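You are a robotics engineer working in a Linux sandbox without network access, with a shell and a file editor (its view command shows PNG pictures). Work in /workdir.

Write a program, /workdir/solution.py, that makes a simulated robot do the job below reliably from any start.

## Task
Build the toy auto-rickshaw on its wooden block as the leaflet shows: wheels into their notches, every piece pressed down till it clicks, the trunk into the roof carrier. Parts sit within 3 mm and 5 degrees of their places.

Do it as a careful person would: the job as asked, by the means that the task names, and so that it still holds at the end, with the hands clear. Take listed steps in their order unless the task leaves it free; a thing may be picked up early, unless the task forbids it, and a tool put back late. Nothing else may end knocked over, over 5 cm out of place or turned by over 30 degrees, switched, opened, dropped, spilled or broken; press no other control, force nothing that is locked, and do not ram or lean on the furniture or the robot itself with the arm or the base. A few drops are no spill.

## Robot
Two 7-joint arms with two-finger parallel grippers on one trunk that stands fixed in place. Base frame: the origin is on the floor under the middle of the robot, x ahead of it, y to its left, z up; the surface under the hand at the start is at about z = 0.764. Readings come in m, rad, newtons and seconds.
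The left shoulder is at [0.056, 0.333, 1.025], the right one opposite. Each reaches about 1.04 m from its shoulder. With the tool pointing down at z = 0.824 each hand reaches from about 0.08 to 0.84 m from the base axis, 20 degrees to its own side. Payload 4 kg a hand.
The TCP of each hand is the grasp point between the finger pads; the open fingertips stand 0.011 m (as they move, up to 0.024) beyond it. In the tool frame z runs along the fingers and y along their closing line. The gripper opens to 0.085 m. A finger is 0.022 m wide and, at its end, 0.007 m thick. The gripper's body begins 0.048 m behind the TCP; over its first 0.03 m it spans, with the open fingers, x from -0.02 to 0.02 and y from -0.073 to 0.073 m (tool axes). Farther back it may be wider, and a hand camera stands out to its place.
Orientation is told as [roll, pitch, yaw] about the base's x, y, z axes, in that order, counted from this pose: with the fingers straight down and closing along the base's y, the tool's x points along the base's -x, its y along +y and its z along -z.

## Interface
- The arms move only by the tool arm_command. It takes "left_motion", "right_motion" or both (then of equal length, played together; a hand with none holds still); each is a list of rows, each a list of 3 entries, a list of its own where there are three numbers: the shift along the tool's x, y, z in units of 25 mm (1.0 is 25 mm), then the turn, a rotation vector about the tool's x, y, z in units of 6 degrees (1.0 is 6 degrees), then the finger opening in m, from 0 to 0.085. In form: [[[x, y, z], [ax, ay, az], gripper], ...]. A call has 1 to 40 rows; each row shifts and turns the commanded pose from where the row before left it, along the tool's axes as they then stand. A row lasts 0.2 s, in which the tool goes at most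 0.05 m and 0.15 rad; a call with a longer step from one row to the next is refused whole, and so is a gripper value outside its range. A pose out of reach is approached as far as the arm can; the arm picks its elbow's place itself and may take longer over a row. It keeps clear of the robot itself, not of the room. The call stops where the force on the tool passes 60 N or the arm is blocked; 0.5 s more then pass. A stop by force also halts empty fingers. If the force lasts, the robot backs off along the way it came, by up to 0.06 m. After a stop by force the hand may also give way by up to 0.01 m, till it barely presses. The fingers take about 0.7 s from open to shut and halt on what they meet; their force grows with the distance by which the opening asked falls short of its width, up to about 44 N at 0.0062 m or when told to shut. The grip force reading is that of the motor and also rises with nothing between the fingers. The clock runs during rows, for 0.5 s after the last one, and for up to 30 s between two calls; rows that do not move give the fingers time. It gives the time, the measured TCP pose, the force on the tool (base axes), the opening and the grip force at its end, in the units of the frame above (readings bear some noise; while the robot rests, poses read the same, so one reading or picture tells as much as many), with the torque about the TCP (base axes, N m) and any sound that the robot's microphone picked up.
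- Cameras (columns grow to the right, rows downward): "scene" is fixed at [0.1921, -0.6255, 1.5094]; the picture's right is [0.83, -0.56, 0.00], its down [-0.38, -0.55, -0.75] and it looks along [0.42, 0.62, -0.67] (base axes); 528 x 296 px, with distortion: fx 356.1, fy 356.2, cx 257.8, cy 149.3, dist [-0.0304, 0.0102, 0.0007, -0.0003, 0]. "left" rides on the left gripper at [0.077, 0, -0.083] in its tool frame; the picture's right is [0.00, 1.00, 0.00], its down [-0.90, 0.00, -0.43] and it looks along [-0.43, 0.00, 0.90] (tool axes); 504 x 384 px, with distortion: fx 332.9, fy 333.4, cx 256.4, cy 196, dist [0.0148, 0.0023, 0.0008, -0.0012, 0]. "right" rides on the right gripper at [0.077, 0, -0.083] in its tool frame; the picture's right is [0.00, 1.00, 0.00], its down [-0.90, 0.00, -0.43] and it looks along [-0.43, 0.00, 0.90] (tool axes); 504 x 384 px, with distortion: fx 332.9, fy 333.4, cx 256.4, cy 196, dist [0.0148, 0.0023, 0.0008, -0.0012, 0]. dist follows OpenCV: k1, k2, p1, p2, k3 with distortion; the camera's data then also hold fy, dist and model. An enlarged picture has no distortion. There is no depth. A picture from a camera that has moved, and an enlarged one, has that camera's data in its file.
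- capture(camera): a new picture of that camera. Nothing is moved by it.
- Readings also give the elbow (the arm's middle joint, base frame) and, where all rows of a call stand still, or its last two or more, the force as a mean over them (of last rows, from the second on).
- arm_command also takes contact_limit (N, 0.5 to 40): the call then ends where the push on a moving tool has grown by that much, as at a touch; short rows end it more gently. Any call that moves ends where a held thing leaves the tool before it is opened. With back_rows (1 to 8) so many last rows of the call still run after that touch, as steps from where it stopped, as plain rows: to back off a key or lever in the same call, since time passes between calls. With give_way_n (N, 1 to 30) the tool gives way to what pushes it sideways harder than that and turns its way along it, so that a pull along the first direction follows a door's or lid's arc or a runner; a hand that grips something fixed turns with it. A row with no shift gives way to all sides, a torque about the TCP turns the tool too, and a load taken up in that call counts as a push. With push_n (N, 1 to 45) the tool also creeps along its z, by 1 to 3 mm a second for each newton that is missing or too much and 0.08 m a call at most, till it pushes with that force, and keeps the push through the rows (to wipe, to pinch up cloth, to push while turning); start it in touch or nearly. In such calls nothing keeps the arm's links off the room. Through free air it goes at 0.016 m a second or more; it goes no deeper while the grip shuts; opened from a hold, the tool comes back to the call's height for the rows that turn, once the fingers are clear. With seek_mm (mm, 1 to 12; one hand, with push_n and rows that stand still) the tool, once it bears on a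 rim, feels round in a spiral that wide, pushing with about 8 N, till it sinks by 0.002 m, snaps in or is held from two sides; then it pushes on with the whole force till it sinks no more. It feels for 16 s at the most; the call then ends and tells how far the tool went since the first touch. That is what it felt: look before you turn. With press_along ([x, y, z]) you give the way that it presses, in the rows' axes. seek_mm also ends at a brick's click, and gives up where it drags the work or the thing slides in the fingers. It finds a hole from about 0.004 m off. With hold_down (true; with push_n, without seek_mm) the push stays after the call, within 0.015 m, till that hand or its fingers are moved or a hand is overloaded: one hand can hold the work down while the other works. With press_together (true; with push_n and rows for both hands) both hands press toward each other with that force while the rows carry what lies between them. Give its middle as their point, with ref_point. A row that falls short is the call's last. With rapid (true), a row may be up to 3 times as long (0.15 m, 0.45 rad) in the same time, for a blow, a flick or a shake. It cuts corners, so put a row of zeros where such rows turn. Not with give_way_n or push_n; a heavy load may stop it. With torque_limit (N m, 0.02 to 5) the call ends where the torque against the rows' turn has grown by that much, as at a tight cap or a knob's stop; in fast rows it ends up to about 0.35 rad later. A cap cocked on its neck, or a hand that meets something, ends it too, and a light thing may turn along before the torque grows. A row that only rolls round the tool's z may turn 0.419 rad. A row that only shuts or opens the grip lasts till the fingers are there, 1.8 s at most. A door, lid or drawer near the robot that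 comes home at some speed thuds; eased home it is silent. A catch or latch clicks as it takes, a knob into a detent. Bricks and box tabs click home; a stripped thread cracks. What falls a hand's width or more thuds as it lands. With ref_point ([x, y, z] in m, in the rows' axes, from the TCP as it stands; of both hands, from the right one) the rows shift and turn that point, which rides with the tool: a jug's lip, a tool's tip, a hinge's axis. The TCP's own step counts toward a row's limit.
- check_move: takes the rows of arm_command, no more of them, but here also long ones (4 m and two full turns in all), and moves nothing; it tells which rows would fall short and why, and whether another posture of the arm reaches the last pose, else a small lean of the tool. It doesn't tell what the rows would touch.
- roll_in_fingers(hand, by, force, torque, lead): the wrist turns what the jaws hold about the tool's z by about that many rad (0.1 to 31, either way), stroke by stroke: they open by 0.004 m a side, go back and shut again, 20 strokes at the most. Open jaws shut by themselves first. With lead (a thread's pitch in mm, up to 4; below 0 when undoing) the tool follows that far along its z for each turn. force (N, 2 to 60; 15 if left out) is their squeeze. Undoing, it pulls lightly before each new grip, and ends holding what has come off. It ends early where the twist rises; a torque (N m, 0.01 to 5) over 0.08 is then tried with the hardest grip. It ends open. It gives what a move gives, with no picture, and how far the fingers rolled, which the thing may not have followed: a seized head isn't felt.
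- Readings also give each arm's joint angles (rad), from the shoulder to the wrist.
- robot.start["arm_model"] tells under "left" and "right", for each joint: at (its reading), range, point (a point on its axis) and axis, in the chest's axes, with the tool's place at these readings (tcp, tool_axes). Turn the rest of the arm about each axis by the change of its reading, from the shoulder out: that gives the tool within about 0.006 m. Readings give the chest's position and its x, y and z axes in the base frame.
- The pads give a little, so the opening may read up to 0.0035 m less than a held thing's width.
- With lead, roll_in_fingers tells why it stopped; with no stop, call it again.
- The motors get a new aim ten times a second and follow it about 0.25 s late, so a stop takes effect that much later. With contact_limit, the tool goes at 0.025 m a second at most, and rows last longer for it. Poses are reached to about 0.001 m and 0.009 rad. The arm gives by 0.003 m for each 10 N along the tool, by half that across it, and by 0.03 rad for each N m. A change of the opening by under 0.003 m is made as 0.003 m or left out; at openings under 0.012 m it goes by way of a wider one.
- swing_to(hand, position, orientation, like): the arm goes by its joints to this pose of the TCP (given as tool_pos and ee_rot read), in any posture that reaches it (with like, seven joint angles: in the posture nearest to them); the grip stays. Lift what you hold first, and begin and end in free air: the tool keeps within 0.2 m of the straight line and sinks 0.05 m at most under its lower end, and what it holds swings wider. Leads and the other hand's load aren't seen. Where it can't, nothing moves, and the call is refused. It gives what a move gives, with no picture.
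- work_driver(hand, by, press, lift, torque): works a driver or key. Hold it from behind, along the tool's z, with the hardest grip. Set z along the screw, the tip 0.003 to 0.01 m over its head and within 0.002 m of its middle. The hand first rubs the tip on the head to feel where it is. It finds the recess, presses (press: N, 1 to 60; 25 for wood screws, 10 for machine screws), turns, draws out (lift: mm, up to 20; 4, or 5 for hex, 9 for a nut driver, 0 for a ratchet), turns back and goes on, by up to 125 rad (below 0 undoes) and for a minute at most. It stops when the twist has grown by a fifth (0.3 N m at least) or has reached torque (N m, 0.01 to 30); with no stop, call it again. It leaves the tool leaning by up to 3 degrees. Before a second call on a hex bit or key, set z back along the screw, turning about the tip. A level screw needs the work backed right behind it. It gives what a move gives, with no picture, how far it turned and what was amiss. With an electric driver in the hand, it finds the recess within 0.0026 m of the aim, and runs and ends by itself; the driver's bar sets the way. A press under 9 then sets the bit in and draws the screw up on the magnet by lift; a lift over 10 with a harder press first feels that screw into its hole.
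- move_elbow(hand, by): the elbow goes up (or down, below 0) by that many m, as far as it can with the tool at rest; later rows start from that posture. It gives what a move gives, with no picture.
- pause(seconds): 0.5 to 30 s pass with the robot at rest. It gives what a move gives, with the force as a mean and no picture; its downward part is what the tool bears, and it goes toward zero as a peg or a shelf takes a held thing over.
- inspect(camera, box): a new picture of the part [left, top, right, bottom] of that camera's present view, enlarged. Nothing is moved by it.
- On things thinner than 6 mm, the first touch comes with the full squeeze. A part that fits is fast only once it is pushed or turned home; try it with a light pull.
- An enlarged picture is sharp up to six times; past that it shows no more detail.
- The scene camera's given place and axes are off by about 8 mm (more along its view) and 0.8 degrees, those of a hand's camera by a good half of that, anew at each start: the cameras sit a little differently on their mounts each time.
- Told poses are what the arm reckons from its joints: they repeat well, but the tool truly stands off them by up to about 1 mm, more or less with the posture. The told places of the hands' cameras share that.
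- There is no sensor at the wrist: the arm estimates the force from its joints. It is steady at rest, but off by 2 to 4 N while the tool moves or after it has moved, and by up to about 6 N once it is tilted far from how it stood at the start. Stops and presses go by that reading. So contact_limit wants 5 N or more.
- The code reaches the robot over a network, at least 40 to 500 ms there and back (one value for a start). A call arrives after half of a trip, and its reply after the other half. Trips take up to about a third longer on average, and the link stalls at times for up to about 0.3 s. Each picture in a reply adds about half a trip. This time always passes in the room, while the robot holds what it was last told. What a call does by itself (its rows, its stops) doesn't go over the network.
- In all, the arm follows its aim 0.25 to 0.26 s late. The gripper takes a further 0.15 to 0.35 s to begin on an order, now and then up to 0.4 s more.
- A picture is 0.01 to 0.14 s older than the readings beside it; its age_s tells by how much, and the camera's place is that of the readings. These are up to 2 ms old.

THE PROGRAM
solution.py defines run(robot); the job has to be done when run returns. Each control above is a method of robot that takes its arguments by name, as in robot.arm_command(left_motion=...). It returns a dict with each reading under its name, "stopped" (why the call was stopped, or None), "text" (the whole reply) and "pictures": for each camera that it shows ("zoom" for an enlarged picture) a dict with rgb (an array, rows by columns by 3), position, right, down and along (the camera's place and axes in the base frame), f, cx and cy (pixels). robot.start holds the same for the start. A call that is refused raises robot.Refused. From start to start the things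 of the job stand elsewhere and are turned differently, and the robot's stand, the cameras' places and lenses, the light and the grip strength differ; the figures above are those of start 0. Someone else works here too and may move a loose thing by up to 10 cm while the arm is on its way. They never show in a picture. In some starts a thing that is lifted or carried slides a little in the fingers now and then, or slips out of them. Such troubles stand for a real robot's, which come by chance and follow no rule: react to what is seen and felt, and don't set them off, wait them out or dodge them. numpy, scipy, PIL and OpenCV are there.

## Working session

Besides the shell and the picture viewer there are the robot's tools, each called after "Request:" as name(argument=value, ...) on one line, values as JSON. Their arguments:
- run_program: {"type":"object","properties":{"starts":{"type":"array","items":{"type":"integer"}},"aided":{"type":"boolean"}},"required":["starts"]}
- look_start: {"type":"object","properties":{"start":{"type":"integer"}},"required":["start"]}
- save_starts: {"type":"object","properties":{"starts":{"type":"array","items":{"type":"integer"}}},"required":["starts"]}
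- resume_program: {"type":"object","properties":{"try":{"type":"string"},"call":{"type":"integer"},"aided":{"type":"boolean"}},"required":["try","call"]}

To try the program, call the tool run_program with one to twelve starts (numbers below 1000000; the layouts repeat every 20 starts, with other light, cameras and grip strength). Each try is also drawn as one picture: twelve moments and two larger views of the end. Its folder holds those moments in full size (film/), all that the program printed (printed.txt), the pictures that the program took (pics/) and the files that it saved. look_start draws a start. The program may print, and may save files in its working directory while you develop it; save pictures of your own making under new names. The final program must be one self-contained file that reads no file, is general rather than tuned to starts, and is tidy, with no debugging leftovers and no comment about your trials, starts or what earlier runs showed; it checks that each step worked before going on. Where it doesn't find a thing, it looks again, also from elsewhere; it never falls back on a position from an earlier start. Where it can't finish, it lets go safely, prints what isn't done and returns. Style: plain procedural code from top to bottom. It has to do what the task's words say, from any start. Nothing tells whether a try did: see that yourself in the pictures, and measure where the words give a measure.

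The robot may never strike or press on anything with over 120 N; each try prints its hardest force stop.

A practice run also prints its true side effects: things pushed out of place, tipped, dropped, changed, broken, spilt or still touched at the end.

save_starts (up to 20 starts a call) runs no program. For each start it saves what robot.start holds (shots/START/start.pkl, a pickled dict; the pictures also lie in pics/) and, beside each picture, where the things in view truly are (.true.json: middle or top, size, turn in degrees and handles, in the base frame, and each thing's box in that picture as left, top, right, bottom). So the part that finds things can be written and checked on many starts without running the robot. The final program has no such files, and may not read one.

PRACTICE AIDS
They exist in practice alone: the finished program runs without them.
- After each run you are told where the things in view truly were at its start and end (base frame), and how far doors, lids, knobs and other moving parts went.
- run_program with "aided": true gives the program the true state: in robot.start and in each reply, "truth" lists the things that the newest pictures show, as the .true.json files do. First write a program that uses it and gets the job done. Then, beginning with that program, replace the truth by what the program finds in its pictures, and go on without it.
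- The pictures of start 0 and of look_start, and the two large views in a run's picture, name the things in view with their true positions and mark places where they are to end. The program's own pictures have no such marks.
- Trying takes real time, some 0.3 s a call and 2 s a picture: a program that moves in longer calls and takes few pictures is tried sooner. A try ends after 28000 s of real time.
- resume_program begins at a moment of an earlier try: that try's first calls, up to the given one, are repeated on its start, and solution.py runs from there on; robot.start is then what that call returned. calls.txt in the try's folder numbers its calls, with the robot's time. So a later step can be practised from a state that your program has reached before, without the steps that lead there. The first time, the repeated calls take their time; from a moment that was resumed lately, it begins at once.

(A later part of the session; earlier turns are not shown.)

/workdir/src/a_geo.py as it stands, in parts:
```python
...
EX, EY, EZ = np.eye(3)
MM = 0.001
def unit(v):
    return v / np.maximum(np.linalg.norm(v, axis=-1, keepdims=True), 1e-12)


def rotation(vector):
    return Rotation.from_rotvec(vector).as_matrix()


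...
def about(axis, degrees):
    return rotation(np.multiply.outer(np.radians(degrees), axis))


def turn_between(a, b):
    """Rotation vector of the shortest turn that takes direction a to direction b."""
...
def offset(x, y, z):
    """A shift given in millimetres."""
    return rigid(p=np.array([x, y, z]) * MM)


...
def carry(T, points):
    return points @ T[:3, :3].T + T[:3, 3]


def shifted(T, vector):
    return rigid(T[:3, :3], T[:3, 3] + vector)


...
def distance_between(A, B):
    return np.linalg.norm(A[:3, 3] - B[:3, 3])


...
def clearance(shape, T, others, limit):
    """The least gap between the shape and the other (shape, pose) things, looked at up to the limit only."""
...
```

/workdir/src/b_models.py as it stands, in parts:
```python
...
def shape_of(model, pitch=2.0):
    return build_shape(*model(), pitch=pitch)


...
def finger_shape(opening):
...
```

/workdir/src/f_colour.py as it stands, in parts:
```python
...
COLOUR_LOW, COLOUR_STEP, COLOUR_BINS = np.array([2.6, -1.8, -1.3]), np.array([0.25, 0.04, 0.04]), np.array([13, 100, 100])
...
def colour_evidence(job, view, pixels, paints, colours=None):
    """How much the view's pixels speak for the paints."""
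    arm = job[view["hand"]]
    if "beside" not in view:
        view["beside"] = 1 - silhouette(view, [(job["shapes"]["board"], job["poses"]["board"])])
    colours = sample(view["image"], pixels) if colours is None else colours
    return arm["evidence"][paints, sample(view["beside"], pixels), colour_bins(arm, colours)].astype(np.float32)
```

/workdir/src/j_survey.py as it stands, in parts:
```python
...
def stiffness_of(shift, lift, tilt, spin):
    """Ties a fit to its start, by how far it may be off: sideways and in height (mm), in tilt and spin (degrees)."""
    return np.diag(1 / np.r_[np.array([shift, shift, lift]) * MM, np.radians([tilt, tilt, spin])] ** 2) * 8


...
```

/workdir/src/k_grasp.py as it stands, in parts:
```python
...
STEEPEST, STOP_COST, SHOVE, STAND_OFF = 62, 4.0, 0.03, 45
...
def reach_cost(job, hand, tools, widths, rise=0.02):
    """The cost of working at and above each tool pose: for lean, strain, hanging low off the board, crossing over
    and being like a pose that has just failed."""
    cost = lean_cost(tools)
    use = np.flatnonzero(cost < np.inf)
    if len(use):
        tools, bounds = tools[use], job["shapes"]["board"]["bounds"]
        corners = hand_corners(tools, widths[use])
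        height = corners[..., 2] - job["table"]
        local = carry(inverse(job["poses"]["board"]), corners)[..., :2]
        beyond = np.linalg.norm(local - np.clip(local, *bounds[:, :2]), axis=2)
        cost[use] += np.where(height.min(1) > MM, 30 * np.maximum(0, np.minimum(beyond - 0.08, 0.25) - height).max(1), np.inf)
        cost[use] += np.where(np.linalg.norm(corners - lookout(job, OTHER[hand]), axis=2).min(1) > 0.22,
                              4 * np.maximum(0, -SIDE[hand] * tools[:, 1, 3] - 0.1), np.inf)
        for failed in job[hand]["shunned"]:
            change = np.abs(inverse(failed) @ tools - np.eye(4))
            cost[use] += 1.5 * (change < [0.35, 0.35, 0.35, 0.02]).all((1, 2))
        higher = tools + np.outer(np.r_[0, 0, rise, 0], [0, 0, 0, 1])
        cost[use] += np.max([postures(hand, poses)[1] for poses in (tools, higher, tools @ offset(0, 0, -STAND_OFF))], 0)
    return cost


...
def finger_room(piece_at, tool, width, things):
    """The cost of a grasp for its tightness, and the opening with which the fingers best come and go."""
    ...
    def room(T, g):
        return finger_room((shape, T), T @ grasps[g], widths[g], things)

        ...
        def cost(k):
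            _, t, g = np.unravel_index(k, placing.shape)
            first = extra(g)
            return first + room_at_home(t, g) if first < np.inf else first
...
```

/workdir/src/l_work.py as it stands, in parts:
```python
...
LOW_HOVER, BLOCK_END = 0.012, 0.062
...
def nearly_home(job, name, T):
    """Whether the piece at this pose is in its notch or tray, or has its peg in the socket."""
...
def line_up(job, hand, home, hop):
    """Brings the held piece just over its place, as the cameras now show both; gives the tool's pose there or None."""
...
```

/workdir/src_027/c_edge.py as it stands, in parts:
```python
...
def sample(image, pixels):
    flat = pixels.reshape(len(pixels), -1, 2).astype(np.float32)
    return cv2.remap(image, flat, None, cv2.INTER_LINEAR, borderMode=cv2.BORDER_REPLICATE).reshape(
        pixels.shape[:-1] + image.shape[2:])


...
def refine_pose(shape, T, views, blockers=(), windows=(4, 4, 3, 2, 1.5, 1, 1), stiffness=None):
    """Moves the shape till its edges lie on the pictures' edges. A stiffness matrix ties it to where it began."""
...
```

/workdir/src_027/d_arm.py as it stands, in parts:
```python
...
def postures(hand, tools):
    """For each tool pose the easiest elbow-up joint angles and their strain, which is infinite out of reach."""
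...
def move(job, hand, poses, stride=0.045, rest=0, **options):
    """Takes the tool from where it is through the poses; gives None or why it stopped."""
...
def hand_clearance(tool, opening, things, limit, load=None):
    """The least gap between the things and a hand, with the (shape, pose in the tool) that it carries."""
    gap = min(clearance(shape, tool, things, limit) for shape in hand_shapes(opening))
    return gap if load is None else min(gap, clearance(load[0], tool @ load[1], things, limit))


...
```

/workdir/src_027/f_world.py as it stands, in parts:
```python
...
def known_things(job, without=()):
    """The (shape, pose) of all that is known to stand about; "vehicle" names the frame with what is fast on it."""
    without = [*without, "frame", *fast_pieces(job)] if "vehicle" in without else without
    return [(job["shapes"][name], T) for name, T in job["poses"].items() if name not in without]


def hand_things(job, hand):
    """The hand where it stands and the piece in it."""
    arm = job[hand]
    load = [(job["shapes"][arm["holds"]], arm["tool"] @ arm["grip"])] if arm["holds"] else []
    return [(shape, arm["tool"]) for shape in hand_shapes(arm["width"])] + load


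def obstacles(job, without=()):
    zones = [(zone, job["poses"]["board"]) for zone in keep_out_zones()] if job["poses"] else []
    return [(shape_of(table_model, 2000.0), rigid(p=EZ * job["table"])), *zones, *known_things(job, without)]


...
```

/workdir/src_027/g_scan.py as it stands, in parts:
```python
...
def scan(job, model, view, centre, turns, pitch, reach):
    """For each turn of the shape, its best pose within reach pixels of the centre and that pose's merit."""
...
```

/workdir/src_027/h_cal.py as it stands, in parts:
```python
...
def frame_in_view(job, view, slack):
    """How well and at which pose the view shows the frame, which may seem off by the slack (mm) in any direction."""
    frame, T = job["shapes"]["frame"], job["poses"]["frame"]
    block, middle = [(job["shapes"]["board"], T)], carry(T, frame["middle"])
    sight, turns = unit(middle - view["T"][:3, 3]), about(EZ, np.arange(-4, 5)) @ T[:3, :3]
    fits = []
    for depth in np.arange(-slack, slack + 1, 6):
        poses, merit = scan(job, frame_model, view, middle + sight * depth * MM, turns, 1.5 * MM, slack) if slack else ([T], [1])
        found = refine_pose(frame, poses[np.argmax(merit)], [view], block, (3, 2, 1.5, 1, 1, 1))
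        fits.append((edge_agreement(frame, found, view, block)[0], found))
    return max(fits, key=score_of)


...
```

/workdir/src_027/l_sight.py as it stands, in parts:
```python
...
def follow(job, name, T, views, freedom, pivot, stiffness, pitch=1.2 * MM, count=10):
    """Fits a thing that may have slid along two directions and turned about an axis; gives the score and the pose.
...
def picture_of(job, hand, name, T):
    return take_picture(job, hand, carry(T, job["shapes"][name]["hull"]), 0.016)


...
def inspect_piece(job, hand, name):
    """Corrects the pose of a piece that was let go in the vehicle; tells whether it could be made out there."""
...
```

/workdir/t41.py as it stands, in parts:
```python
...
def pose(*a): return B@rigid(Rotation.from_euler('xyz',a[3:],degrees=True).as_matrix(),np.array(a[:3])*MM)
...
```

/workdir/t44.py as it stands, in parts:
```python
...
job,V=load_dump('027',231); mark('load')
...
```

```bash
cd /workdir && for d in runs/027_start*; do echo -n "$(grep -c 'heard: snap' $d/log.txt) "; done; echo; ./build.sh && python - <<'E'
import ast,re
s=open('solution.py').read(); t=ast.parse(s)
for n in t.body:
    names=[n.name] if isinstance(n,ast.FunctionDef) else [x.id for a in getattr(n,'targets',[]) for x in ast.walk(a) if isinstance(x,ast.Name)]
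    for k in names:
        if len(re.findall(r'\b'+k+r'\b',s))<2: print('unused',k)
L=s.split('\n'); print(len(L),'lines', [sum(len(l)>w for l in L) for w in (120,125,130)])
E
python -m pyflakes solution.py 2>&1 | head; cat src/i_find.py; sed -n '318,$p' src/k_grasp.py
```

```text
13 13 13 13 13 13 13 13 13 13 13 13 
unused run
2491 lines [46, 16, 6]
python3.13: No module named pyflakes
# ---------------------------------------------------------------- finding the pieces

def judge(job, name, T, views):
    """How well the views bear out the piece at this pose, from 0 to about 1, by its edges and colours."""
    shape, blockers = job["shapes"][name], known_things(job, [name])
    total = weight = 0.0
    for view in views:
        share, count = edge_agreement(shape, T, view, blockers)
        if not count:
            continue
        eye = carry(inverse(T), view["T"][:3, 3])
        probes, paints, signs = colour_probes(shape, eye, visible_edges(shape, eye), 80)
        seen = in_sight(view, carry(T, probes), blockers)
        if min((seen & (signs > 0)).sum(), (seen & (signs < 0)).sum()) < 8:
            continue
        evidence = colour_evidence(job, view, project(view, carry(T, probes))[0], paints)
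        contrast = (evidence[seen & (signs > 0)].mean() - evidence[seen & (signs < 0)].mean()) / 2
        total += seen.mean() * (0.6 * share + 0.4 * contrast)
        weight += seen.mean()
    return total / max(weight, 0.6)


def score_of(fit):
    return fit[0]


def misplaced_paint(job, name, T, views):
    """How much of the piece at this pose shows another of its vivid colours than it should; this tells front from back."""
    shape, wrong = job["shapes"][name], []
    vivid = np.intersect1d(shape["colours"], [COLOURS.index(colour) for colour in ("green", "red", "yellow")])
    for view in views:
        points, paints, _ = visible_skin(shape, carry(inverse(T), view["T"][:3, 3]), 400)
        seen = in_sight(view, carry(T, points), known_things(job, [name]))
        if seen.any() and len(vivid):
            pixels = project(view, carry(T, points[seen]))[0]
            rival = colour_evidence(job, view, pixels, vivid[:, None]).max(0)
            wrong.append(np.maximum(0, rival - np.maximum(0, colour_evidence(job, view, pixels, paints[seen]))).mean())
    return np.mean(wrong) if wrong else 0


def ground_height(job, points):
    """The height of table or board under the points."""
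    shape, T = job["shapes"]["board"], job["poses"]["board"]
    local = carry(inverse(T), points)
    height = np.full(len(points), TABLE_TOP * MM)
    for corners in shape["outlines"]:
        over = ((local[:, :2] > corners.min(0)[:2]) & (local[:, :2] < corners.max(0)[:2])).all(1)
        height[over] = np.maximum(height[over], corners[:, 2].max())
    return height + T[2, 3]


def hover_height(job, name, T):
    """How far the piece at this pose floats over the ground; below 0 it sinks into it."""
    points = carry(T, job["shapes"][name]["probes"])
    return (points[:, 2] - ground_height(job, points)).min()


def colour_spots(job, name, views):
    """Places where the views show about as much of the piece's colours as it has, the likeliest first."""
    shape, board = job["shapes"][name], job["poses"]["board"]
    pitch, half = 4 * MM, 160
    paints, counts = np.unique(shape["skin"]["colour"], return_counts=True)
    paints, counts = paints[counts > 0.03 * counts.sum()], counts[counts > 0.03 * counts.sum()]
    expected = counts * shape["skin"]["area"] / 4 / pitch ** 2
    steps = np.arange(-int(shape["reach"] / pitch) - 5, int(shape["reach"] / pitch) + 6) * pitch
    radius = np.hypot(steps, steps[:, None]) / (shape["reach"] + pitch)
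    disc, ring = (radius < 1) * (1 - 0.5 * radius ** 2), (radius >= 1) & (radius < radius[0].min())
    centre = carry(board, np.array([0, 45, TABLE_TOP + 25]) * MM)
    total, weight = 0, 0.3
    for view in views:
        above = from_above(view, centre, pitch, half)
        cover = cv2.filter2D(above["valid"].astype(np.float32), -1, disc / disc.sum()) ** 4
        above["valid"] &= sample(ground_of(job, view, [name]), above["pixels"]) < 2
        maps = np.clip(2 * colour_maps(job, view, above, paints), 0, 1)
        found = np.array([cv2.filter2D(m, -1, disc) for m in maps]) / expected[:, None, None]
        merit = np.average(np.tanh(1.5 * found), 0, counts ** 0.3) - 1.5 * cv2.filter2D(maps.max(0), -1, ring / ring.sum())
        total, weight = total + cover * merit, weight + cover
    local = carry(inverse(board), above["ground"])[..., :2]
    merit = total / weight - 2 * np.linalg.norm(local - np.clip(local, *job["shapes"]["board"]["bounds"][:, :2]), axis=2)
    peaks = (merit >= cv2.dilate(merit, np.ones((11, 11)))) & (merit > 0.1)
    return above["ground"][peaks][np.argsort(-merit[peaks])]


def views_of(job, name, centre, views):
    """The three views that show most of the room that the piece would take up at the centre."""
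    points = centre + sphere_points(40) * job["shapes"][name]["reach"] * [0.8, 0.8, 0.1] + EZ * 0.01
    shares = np.array([in_sight(view, points, known_things(job, [name])).mean() for view in views])
    return [views[k] for k in np.argsort(-shares)[:3] if shares[k] > max(0.3, shares.max() - 0.25)]


@functools.cache
def all_turns(name):
    """Orientations some 15 degrees apart; of those that look alike only one is kept."""
    tips = rotation([turn_between(down, -EZ) for down in np.r_[sphere_points(150), np.eye(3), -np.eye(3)]])
    turns = (about(EZ, np.arange(0, 360, 15))[:, None] @ tips).reshape(-1, 3, 3)
    likeness = np.einsum("nij,tji->nt", turns, np.array(KIT[name]["twins"])[:, :3, :3])
    return turns[likeness[:, 0] > likeness.max(1) - 0.02]


def alike(name, A, B):
    """The angle between two poses of a piece, apart from turns that leave it the same."""
    return min(angle_between(A @ twin, B) for twin in KIT[name]["twins"])


def scan_together(job, name, centre, views, turns, pitch, reach):
    """For each turn, the pose on which the views agree and its merit; the ground settles what they leave open."""
    shape = job["shapes"][name]
    resting = ground_height(job, centre[None]) - ((shape["hull"] - shape["middle"]) @ turns[:, 2].T).min(0)
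    scans = [scan(job, KIT[name]["model"], view, centre, turns, pitch, reach) for view in views]
    middles = np.array([poses[:, :3, 3] + turns @ shape["middle"] for poses, _ in scans])
    sights = unit(middles - np.array([view["T"][:3, 3] for view in views])[:, None])
    across = np.eye(3) - sights[..., :, None] * sights[..., None, :]
    pull = (across @ middles[..., None]).sum(0) + 0.02 * resting[:, None, None] * EZ[:, None]
    middle = np.linalg.solve(across.sum(0) + np.diag([0, 0, 0.02]), pull)[..., 0]
    discord = np.linalg.norm(across @ (middle - middles)[..., None], axis=(2, 3)).mean(0)
    poses = scans[0][0]
    poses[:, :3, 3] = middle - turns @ shape["middle"]
    return poses, np.mean([merit for _, merit in scans], 0) - 0.02 * discord / pitch


SMALL_TURNS = rotation(np.radians(3.5) * np.array([step for step in itertools.product(range(-3, 4), repeat=3)
                                                    if np.linalg.norm(step) < 3.1]))


def squared(shape, T):
    """The pose tipped about the shape's middle till the axis that is nearest to upright stands upright."""
    up = T[2, :3]
    axis = np.sign(up) * np.eye(3)[np.abs(up).argmax()]
    return T @ nudged(np.eye(4), np.r_[0, 0, 0, turn_between(axis, up)], shape["middle"])


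def settle(job, name, T, views, pitch):
    """Refines a rough pose of a resting piece; gives its score, which is lower where it floats or sinks in, and the pose."""
    shape = job["shapes"][name]
    near, merit = scan_together(job, name, carry(T, shape["middle"]), views, SMALL_TURNS @ T[:3, :3], pitch, 6)
    T = refine_pose(shape, near[merit.argmax()], views, known_things(job, [name]), (3, 2.5, 2, 1.5, 1, 1, 1, 1),
                    np.diag([0, 0, 0.3 / MM ** 2, 0, 0, 0]))
    height = hover_height(job, name, T)
    gap = clearance(shape, T, known_things(job, [name, "board", "leaflet"]), 0.05)
    sinking = 9 if distance_between(T, job["poses"]["board"] @ KIT[name]["pocket"]) < 0.006 else 2.5
    unlikely = max(0, min(height, gap) / MM - 3) + 2 * max(0, -height / MM - sinking) + 5 * max(0, -gap / MM - 2)
    return judge(job, name, T, views) - misplaced_paint(job, name, T, views) + 0.015 * T[2, 2] - 0.01 * unlikely, T


def fit_anywise(job, name, centre, views, tries=6):
    """The score and the likeliest pose of the piece near the centre, in any orientation.

    The best find is also tried standing square on the ground, and back to front."""
    shape, turns = job["shapes"][name], all_turns(name)
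    pitch = np.clip(shape["reach"] / 16, 1.2 * MM, 5 * MM)
    poses, merit = scan_together(job, name, centre, views, turns, pitch, 7 if len(turns) > 500 else 18)
    tried = []
    for T in poses[np.argsort(-merit)[:200]]:
        if len(tried) < tries and all(alike(name, T, U) >= 20 for U in tried):
            tried.append(T)
    best = max((settle(job, name, T, views, pitch / 2) for T in tried), key=score_of)
    best = max(best, settle(job, name, squared(shape, best[1]), views, pitch / 2), key=score_of)
    reverse = nudged(np.eye(4), np.r_[0, 0, 0, EZ * np.pi], shape["middle"])
    return max(best, settle(job, name, best[1] @ reverse, views, pitch / 2), key=score_of)
    for height, tilt, spin in itertools.product((3 * MM, 11 * MM, 19 * MM), (0, 15, 30), (90, 270, 0, 180)):
        R = rotation(turn_between(-EZ, slanted(outward, tilt))) @ about(EZ, heading + spin) @ POINTING_DOWN
        tool = rigid(R, contact - R[:, 2] * fingertip(0) * MM)
        tool[2, 3] += bottom + height - hand_corners(tool[None], np.zeros(1))[..., 2].min()
        line = [shifted(tool, direction * k * 3 * MM) for k in range(-14, 15)]
        touch = next((k for k, U in enumerate(line) if hand_clearance(U, 0, [(shape, T)], MM) < 0), 0)
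        stroke = line[touch - 3:touch + int(SHOVE / (3 * MM))]
        if 3 <= touch < 16 and np.isfinite(postures(hand, [*stroke, shifted(stroke[0], EZ * 0.04)])[1]).all() and all(
                hand_clearance(U, 0, things, 2 * MM) >= 2 * MM for U in stroke):
            return hand, stroke[0], stroke[-1]
    return None


def plan_shove(job, name):
    """For a piece that no hand can take: the push after which it should be easiest to take, or None.

    The piece is expected to slide and turn as flat things do, and to go farther where a corner of it is held back."""
    shape, T, others = job["shapes"][name], job["poses"][name], known_things(job, [name, "board"])
    points, middle, flat = carry(T, shape["probes"]), carry(T, shape["middle"]), squared(shape, T)
    flat[2, 3] += points[:, 2].min() - carry(flat, shape["probes"])[:, 2].min()
    goal, gyration = carry(job["poses"]["board"], job["shapes"]["board"]["middle"]), shape["reach"] / 2
    options = []
    for direction, share in itertools.product(about(EZ, np.arange(0, 360, 30)) @ EX, (-0.6, 0, 0.6)):
        side = np.cross(EZ, direction)
        lever = share * np.abs((points - middle) @ side).max()
        rear = ((points - middle) @ direction)[np.abs((points - middle) @ side - lever) < 0.01].min(initial=0)
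        step = np.r_[direction * gyration ** 2, -EZ * lever] * SHOVE / (gyration ** 2 + lever ** 2)
        for farther in (0, 0.01, 0.02) if share else (0,):
            end = shifted(nudged(flat, step, middle), direction * farther)
            if hover_height(job, name, end) > -2 * MM and clearance(shape, end, others, MM) > 0:
                cost = min(pick_cost(job, name, U) + k for k, U in enumerate(leanings(job, name, end)))
                cost = min(cost, 15) + 20 * np.linalg.norm(carry(end, shape["middle"]) - goal)
                options.append((cost, middle + direction * rear + side * lever, direction))
                break
    strokes = (shove_stroke(job, name, contact, direction) for _, contact, direction in sorted(options, key=score_of))
    return next(filter(None, strokes), None)
```

```bash
cd /workdir && awk 'length>120 {print FILENAME":"FNR":"$0}' src/*.py | sed 's/^src\///; s/\.py//'
```

```text
a_geo:98:    return dict(body, planes=planes, edges=body["edges"] + np.outer([1, 1, 0, 0], shift), corners=body["corners"] + shift,
a_geo:153:    shape["outlines"] = [np.unique(np.vstack([s["corners"] + s["radius"] * d for d in (EX, EY, EZ, -EX, -EY, -EZ)]), axis=0)
b_models:213:    outline = [(s * (7.4 + 3.6 * np.cos(a)), tip - 3.6 + 3.6 * np.sin(a)) for s in (-1, 1) for a in np.radians([0, 30, 60, 90])]
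b_models:230:                   link([(y, tip - 37.5), (y + 14, tip - 35), (y + 31, tip - 38), (y + 33, tip - 56), (y - 3, tip - 56)],
c_edge:7:                size=np.array(r.shape[::-1]), image=cv2.merge([(r + g + b) / 3, 1.5 * (r - g), 1.2 * ((r + g) / 2 - b)]))
d_arm:149:    """Where the tool best begins to rise: where it is or, if the way up from there is tight, a little higher and aside."""
e_cam:20:    view["blockers"] = [(dict(shape, shrink=-MM), T) for shape, T in [(finger_shape(round(view["width"])), tool), *others]]
f_colour:10:COLOUR_LOW, COLOUR_STEP, COLOUR_BINS = np.array([2.6, -1.8, -1.3]), np.array([0.25, 0.04, 0.04]), np.array([13, 100, 100])
f_world:19:    job["shapes"].update(frame=shape_of(frame_model), board=shape_of(board_model, 4.0), leaflet=shape_of(leaflet_model, 6.0))
g_scan:36:    above = dict(T=rigid(POINTING_DOWN, view["T"][:3, 3]), f=height / pitch, c=np.zeros(2), size=np.full(2, 2 * half + 1))
g_scan:45:    above["valid"] = ((pixels > 0) & (pixels < view["size"] - 1)).all(2) & (sample(view["free"], pixels) > 0) & (depth > 0.03)
h_cal:16:    A mark is (hand, tool pose, points of the frame, the same in the camera); with no tool pose they are the hand's own."""
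h_cal:45:        poses, merit = scan(job, frame_model, view, middle + sight * depth * MM, turns, 1.5 * MM, slack) if slack else ([T], [1])
i_find:28:    """How much of the piece at this pose shows another of its vivid colours than it should; this tells front from back."""
i_find:76:        merit = np.average(np.tanh(1.5 * found), 0, counts ** 0.3) - 1.5 * cv2.filter2D(maps.max(0), -1, ring / ring.sum())
i_find:79:    merit = total / weight - 2 * np.linalg.norm(local - np.clip(local, *job["shapes"]["board"]["bounds"][:, :2]), axis=2)
i_find:133:    """Refines a rough pose of a resting piece; gives its score, which is lower where it floats or sinks in, and the pose."""
j_survey:55:    reached = any(go_to_viewpoint(job, hand, target, slanted(behind - 30 * SIDE[hand], tilt), 0.5) for tilt in (35, 45, 25))
j_survey:162:    """Searches the wide views for the piece, by its colours or at the given centres, and checks the likeliest places."""
j_survey:219:    """Finds a piece whose place is not known: under where it was last seen, round there, all over the table, on the vehicle."""
k_grasp:21:            for side, depth in itertools.product(across.mean() + np.arange(-count, count + 1) * max(5, half / 6), (3.5, 5, 8, 12, 17, 24)):
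k_grasp:29:                cost = (3 / spread + min(np.hypot(*contact[:2]), 40) / 30 + abs(contact @ x - side) / 8 + max(0, 12 - depth) ** 2 / 60
k_grasp:82:        cost[use] += np.where(height.min(1) > MM, 30 * np.maximum(0, np.minimum(beyond - 0.08, 0.25) - height).max(1), np.inf)
k_grasp:89:        cost[use] += np.max([postures(hand, poses)[1] for poses in (tools, higher, tools @ offset(0, 0, -STAND_OFF))], 0)
k_grasp:136:    others = cKDTree(np.vstack([carry(T, shape["skin"]["p"][::20])[:, :2] for shape, T in known_things(job, [name, "board"])]))
k_grasp:171:    A move names hand, grasp, width, the openings to come and to go with, the piece's pose at its end and what that end is:
k_grasp:184:        new = all(distance_between(grasps[g], grasps[h]) > 0.006 or angle_between(grasps[g], grasps[h]) > 20 for h in chosen)
k_grasp:207:        turns = about(EZ, np.arange(0, 360, 20)) @ rotation(turn_between(unit(grasps[first, :3, 2] + grasps[last, :3, 2]), -EZ))
k_grasp:246:    room_at_start = functools.cache(lambda g: finger_room((shape, start), start @ grasps[g], widths[g], things + giving))
k_grasp:278:        poses = np.reshape([T for T in poses if clearance(shape, T, known_things(job, [name, "board"]), 0.01) >= 0.01], (-1, 4, 4))
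k_grasp:281:        return poses, np.min([reach_cost(job, hand, poses @ grasps[g], np.full(len(poses), widths[g])) for hand in hands], 0)
l_sight:35:            merit += 0.5 * (colour_evidence(job, view, pixels, paints[seen]) * sample(view["free"], pixels)) @ signs[seen] / len(signs)
l_sight:45:    near, far = (refine_pose(shape, start, views, blockers, (2.5 * pitch / MM, 2, 1.5, 1, 1, 0.7), stiffness) for start in (T, leap))
l_sight:63:    score, found = follow(job, name, T, [picture_of(job, hand, name, T)], np.eye(3), carry(T, job["shapes"][name]["middle"]),
l_sight:75:    view = dict(view, blockers=view["blockers"] + [(dict(shape, shrink=-2 * MM), U) for shape, U in hand_things(job, hand)[2:]])
l_sight:116:            fits.append(follow(job, name, T, views, arm["tool"][:3, [0, 2, 1]].T, arm["tool"][:3, 3], stiffness, pitch, count))
l_work:4:HOPS = [*np.zeros((2, 3)), *about(EZ, [0, 180, 60, 240, 120, 300]) @ EX * 0.0017, *about(EZ, np.arange(30, 360, 60)) @ EX * 0.003]
l_work:48:    if distance_between(T, planned) > 0.012 or hand_clearance(goal, plan["come"], obstacles(job, [name]), MM) < 0.3 * MM:
l_work:147:    A peg that gets past the rim is pushed as hard as the grip allows, unless that could tip the vehicle off its block."""
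l_work:167:        if k % 3 == 0 and (not bring_over(job, hand, job["poses"]["frame"] @ home) or line_up(job, hand, home, hop) is None):
l_work:177:        move(job, hand, [shifted(arm["tool"], EZ * max(0.005, goal[2, 3] + LOW_HOVER - arm["tool"][2, 3]))], 0.005, rest=2)
l_work:199:    bounds = np.ravel([lever / 0.004 + unsure + reach_cost(job, hand, tools, 0 * lever) + room(tools) for hand in hands])
l_work:205:        return 3 * MM / gap if gap > MM and hand_clearance(shifted(tool, EZ * 3 * MM), 0, [(shape, T)], 3 * MM) > 2 * MM else np.inf
l_work:269:        if seated or hand is None or not inspect_piece(job, hand, name) or not nearly_home(job, name, job["poses"][name]):
l_work:286:    """Makes the planned move; tells whether the piece is home. Tool poses at which it fails are shunned from then on."""
m_run:3:STEPS = [("rear axle", "front wheel"), ("floor", "mudguard"), ("driver seat", "passenger seat", "headlamp"), ("handlebar",),
```

```bash
cd /workdir && cat > tidy1.py <<'E'
import glob,ast
files={f:open(f).read() for f in glob.glob('src/*.py')}
def sub(a,b):
    hit=[f for f,s in files.items() if a in s]; assert len(hit)==1 and files[hit[0]].count(a)==1,(a,hit)
    files[hit[0]]=files[hit[0]].replace(a,b)
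def wrap(at,indent):
    """break the line at '¦'"""
    sub(at.replace('¦',' '),at.replace('¦','\n'+' '*indent))
wrap('shift),¦corners=body["corners"] + shift,',16)
sub('''    shape["outlines"] = [np.unique(np.vstack([s["corners"] + s["radius"] * d for d in (EX, EY, EZ, -EX, -EY, -EZ)]), axis=0)
                         for s in solids]''','''    ways = EX, EY, EZ, -EX, -EY, -EZ
    shape["outlines"] = [np.unique(np.vstack([s["corners"] + s["radius"] * d for d in ways]), axis=0) for s in solids]''')
wrap('np.sin(a))¦for s in (-1, 1) for a in np.radians([0, 30, 60, 90])]',15)
sub('''(y + 33, tip - 56), (y - 3, tip - 56)],
                        28, s),''','''(y + 33, tip - 56),
                         (y - 3, tip - 56)], 28, s),''')
wrap('size=np.array(r.shape[::-1]),¦image=',16)
sub('Where the tool best begins to rise: where it is or, if the way up from there is tight, a little higher and aside.','Where the tool best begins to rise: where it is or, if the way up is tight, a little higher and aside.')
sub('''    view["blockers"] = [(dict(shape, shrink=-MM), T) for shape, T in [(finger_shape(round(view["width"])), tool), *others]]''','''    fingers = finger_shape(round(view["width"])), tool
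    view["blockers"] = [(dict(shape, shrink=-MM), T) for shape, T in [fingers, *others]]''')
sub('COLOUR_LOW, COLOUR_STEP, COLOUR_BINS = np.array([2.6, -1.8, -1.3]), np.array([0.25, 0.04, 0.04]), np.array([13, 100, 100])','COLOUR_LOW, COLOUR_STEP = np.array([2.6, -1.8, -1.3]), np.array([0.25, 0.04, 0.04])\nCOLOUR_BINS = np.array([13, 100, 100])')
wrap('board=shape_of(board_model, 4.0),¦leaflet=',25)
wrap('c=np.zeros(2),¦size=np.full(2, 2 * half + 1))',17)
sub('''    above["valid"] = ((pixels > 0) & (pixels < view["size"] - 1)).all(2) & (sample''','''    inside = ((pixels > 0) & (pixels < view["size"] - 1)).all(2)
    above["valid"] = inside & (sample''')
sub('''the same in the camera); with no tool pose they are the hand's own."""''','''the same in the camera);
    with no tool pose the points are the hand's own."""''')
sub('''        poses, merit = scan(job, frame_model, view, middle + sight * depth * MM, turns, 1.5 * MM, slack) if slack else ([T], [1])''','''        centre = middle + sight * depth * MM
        poses, merit = scan(job, frame_model, view, centre, turns, 1.5 * MM, slack) if slack else ([T], [1])''')
sub('How much of the piece at this pose shows another of its vivid colours than it should; this tells front from back.','How much of the piece at this pose shows the wrong one of its vivid colours; this tells front from back.')
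sub(''' counts ** 0.3) - 1.5 * cv2.filter2D(maps.max(0), -1, ring / ring.sum())''',''' counts ** 0.3)
        merit -= 1.5 * cv2.filter2D(maps.max(0), -1, ring / ring.sum())''')
sub('''    merit = total / weight - 2 * np.linalg.norm(local - np.clip(local, *job["shapes"]["board"]["bounds"][:, :2]), axis=2)''','''    beyond = np.linalg.norm(local - np.clip(local, *job["shapes"]["board"]["bounds"][:, :2]), axis=2)
    merit = total / weight - 2 * beyond''')
sub('gives its score, which is lower where it floats or sinks in, and the pose.','gives its score (lower where it floats or sinks in) and the pose.')
wrap('tilt), 0.5)¦for tilt in (35, 45, 25))',18)
sub('Searches the wide views for the piece, by its colours or at the given centres, and checks the likeliest places.','Searches the views for the piece, by its colours or at the given centres, and checks the likeliest places.')
sub('Finds a piece whose place is not known: under where it was last seen, round there, all over the table, on the vehicle.','Looks for a lost piece under where it was last seen, round there, all over the table and on the vehicle.')
sub('''            for side, depth in itertools.product(across.mean() + np.arange(-count, count + 1) * max(5, half / 6), (3.5, 5, 8, 12, 17, 24)):''','''            sides = across.mean() + np.arange(-count, count + 1) * max(5, half / 6)
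            for side, depth in itertools.product(sides, (3.5, 5, 8, 12, 17, 24)):''')
sub(''' / 8 + max(0, 12 - depth) ** 2 / 60
                        + max(0, tip''',''' / 8
                        + max(0, 12 - depth) ** 2 / 60 + max(0, tip''')
sub('''        cost[use] += np.where(height.min(1) > MM, 30 * np.maximum(0, np.minimum(beyond - 0.08, 0.25) - height).max(1), np.inf)''','''        hanging = np.maximum(0, np.minimum(beyond - 0.08, 0.25) - height).max(1)
        cost[use] += np.where(height.min(1) > MM, 30 * hanging, np.inf)''')
sub('''        higher = tools + np.outer(np.r_[0, 0, rise, 0], [0, 0, 0, 1])
        cost[use] += np.max([postures(hand, poses)[1] for poses in (tools, higher, tools @ offset(0, 0, -STAND_OFF))], 0)''','''        higher, back = tools + np.outer(np.r_[0, 0, rise, 0], [0, 0, 0, 1]), tools @ offset(0, 0, -STAND_OFF)
        cost[use] += np.max([postures(hand, poses)[1] for poses in (tools, higher, back)], 0)''')
wrap('[::20])[:, :2]¦for shape, T in known_things(job, [name, "board"])]))',32)
sub('''the piece's pose at its end and what that end is:
    its "place"''','''the piece's pose at its end
    and what that end is: its "place"''')
wrap('grasps[h]) > 20¦for h in chosen)',18)
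sub('''        turns = about(EZ, np.arange(0, 360, 20)) @ rotation(turn_between(unit(grasps[first, :3, 2] + grasps[last, :3, 2]), -EZ))''','''        midway = unit(grasps[first, :3, 2] + grasps[last, :3, 2])
        turns = about(EZ, np.arange(0, 360, 20)) @ rotation(turn_between(midway, -EZ))''')
sub('''    room_at_start = functools.cache(lambda g: finger_room((shape, start), start @ grasps[g], widths[g], things + giving))
    room_at_home = functools.cache(lambda t, g: room(homes[t], g)[0])
''','''    @functools.cache
    def room_at_start(g):
        return finger_room((shape, start), start @ grasps[g], widths[g], things + giving)

    @functools.cache
    def room_at_home(t, g):
        return room(homes[t], g)[0]

''')
sub('''        poses = np.reshape([T for T in poses if clearance(shape, T, known_things(job, [name, "board"]), 0.01) >= 0.01], (-1, 4, 4))''','''        others = known_things(job, [name, "board"])
        poses = np.reshape([T for T in poses if clearance(shape, T, others, 0.01) >= 0.01], (-1, 4, 4))''')
sub('''        return poses, np.min([reach_cost(job, hand, poses @ grasps[g], np.full(len(poses), widths[g])) for hand in hands], 0)''','''        costs = [reach_cost(job, hand, poses @ grasps[g], np.full(len(poses), widths[g])) for hand in hands]
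        return poses, np.min(costs, 0)''')
sub('''            merit += 0.5 * (colour_evidence(job, view, pixels, paints[seen]) * sample(view["free"], pixels)) @ signs[seen] / len(signs)''','''            evidence = colour_evidence(job, view, pixels, paints[seen]) * sample(view["free"], pixels)
            merit += 0.5 * evidence @ signs[seen] / len(signs)''')
sub('''    near, far = (refine_pose(shape, start, views, blockers, (2.5 * pitch / MM, 2, 1.5, 1, 1, 0.7), stiffness) for start in (T, leap))''','''    windows = 2.5 * pitch / MM, 2, 1.5, 1, 1, 0.7
    near, far = (refine_pose(shape, start, views, blockers, windows, stiffness) for start in (T, leap))''')
sub('''    score, found = follow(job, name, T, [picture_of(job, hand, name, T)], np.eye(3), carry(T, job["shapes"][name]["middle"]),
                          stiffness_of(3, 0.2, 1, 5))''','''    views, middle = [picture_of(job, hand, name, T)], carry(T, job["shapes"][name]["middle"])
    score, found = follow(job, name, T, views, np.eye(3), middle, stiffness_of(3, 0.2, 1, 5))''')
sub('''    view = dict(view, blockers=view["blockers"] + [(dict(shape, shrink=-2 * MM), U) for shape, U in hand_things(job, hand)[2:]])''','''    load = [(dict(shape, shrink=-2 * MM), U) for shape, U in hand_things(job, hand)[2:]]
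    view = dict(view, blockers=view["blockers"] + load)''')
sub('''    fits = []
    for pitch, count in ((1.2''','''    freedom, fits = arm["tool"][:3, [0, 2, 1]].T, []
    for pitch, count in ((1.2''')
sub('views, arm["tool"][:3, [0, 2, 1]].T, arm["tool"][:3, 3], stiffness','views, freedom, arm["tool"][:3, 3], stiffness')
wrap('@ EX * 0.0017,¦*about',8)
sub('''    if distance_between(T, planned) > 0.012 or hand_clearance(goal, plan["come"], obstacles(job, [name]), MM) < 0.3 * MM:''','''    gap = hand_clearance(goal, plan["come"], obstacles(job, [name]), MM)
    if distance_between(T, planned) > 0.012 or gap < 0.3 * MM:''')
sub('A peg that gets past the rim is pushed as hard as the grip allows, unless that could tip the vehicle off its block.','A peg that gets past the rim is pushed as hard as the grip allows, unless that could tip the vehicle.')
wrap('job["poses"]["frame"] @ home)¦or line_up(job, hand, home, hop) is None):',27)
sub('''        move(job, hand, [shifted(arm["tool"], EZ * max(0.005, goal[2, 3] + LOW_HOVER - arm["tool"][2, 3]))], 0.005, rest=2)''','''        lift = max(0.005, goal[2, 3] + LOW_HOVER - arm["tool"][2, 3])
        move(job, hand, [shifted(arm["tool"], EZ * lift)], 0.005, rest=2)''')
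wrap('+ room(tools)¦for hand in hands])',23)
sub('''        return 3 * MM / gap if gap > MM and hand_clearance(shifted(tool, EZ * 3 * MM), 0, [(shape, T)], 3 * MM) > 2 * MM else np.inf''','''        tips_first = gap > MM and hand_clearance(shifted(tool, EZ * 3 * MM), 0, [(shape, T)], 3 * MM) > 2 * MM
        return 3 * MM / gap if tips_first else np.inf''')
sub('''        if seated or hand is None or not inspect_piece(job, hand, name) or not nearly_home(job, name, job["poses"][name]):
            break
''','''        if seated or hand is None:
            break
        if not inspect_piece(job, hand, name) or not nearly_home(job, name, job["poses"][name]):
            break
''')
sub('Tool poses at which it fails are shunned from then on.','Tool poses at which it fails are shunned.')
sub('''"headlamp"), ("handlebar",),
         ("rear shell", "cowl"), ("windscreen",), ("right door", "left door"), ("canopy",), ("roof carrier", "trunk")]''','''"headlamp"),
         ("handlebar",), ("rear shell", "cowl"), ("windscreen",), ("right door", "left door"), ("canopy",),
         ("roof carrier", "trunk")]''')
for f,s in files.items(): ast.parse(s); open(f,'w').write(s)
E
python tidy1.py && awk 'length>120 {print FILENAME":"FNR":"$0}' src/*.py; sed -n 96,100p src/a_geo.py; OMP_NUM_THREADS=1 timeout 500 python t44.py 2>&1 | tail -3
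```

```text
    """The solid, shifted by a vector in metres."""
    planes = body["planes"] - np.outer(body["planes"][:, :3] @ shift, [0, 0, 0, 1])
    return dict(body, planes=planes, edges=body["edges"] + np.outer([1, 1, 0, 0], shift),
                corners=body["corners"] + shift,
                facets=body["facets"] + shift)
 plan roof carrier           rss 282 traced 133 peak 145
vehicle                      rss 290 traced 136 peak 160
 plan trunk                  rss 290 traced 135 peak 148
```

```bash
cd /workdir && python - <<'E'
s=open('src/a_geo.py').read()
s=s.replace('''corners=body["corners"] + shift,
                facets=''','''corners=body["corners"] + shift, facets=''');open('src/a_geo.py','w').write(s)
E
./build.sh x_dev.py && python -c "import ast;ast.parse(open('solution.py').read())" && cp -r src src_028
```

```text
(no output)
```

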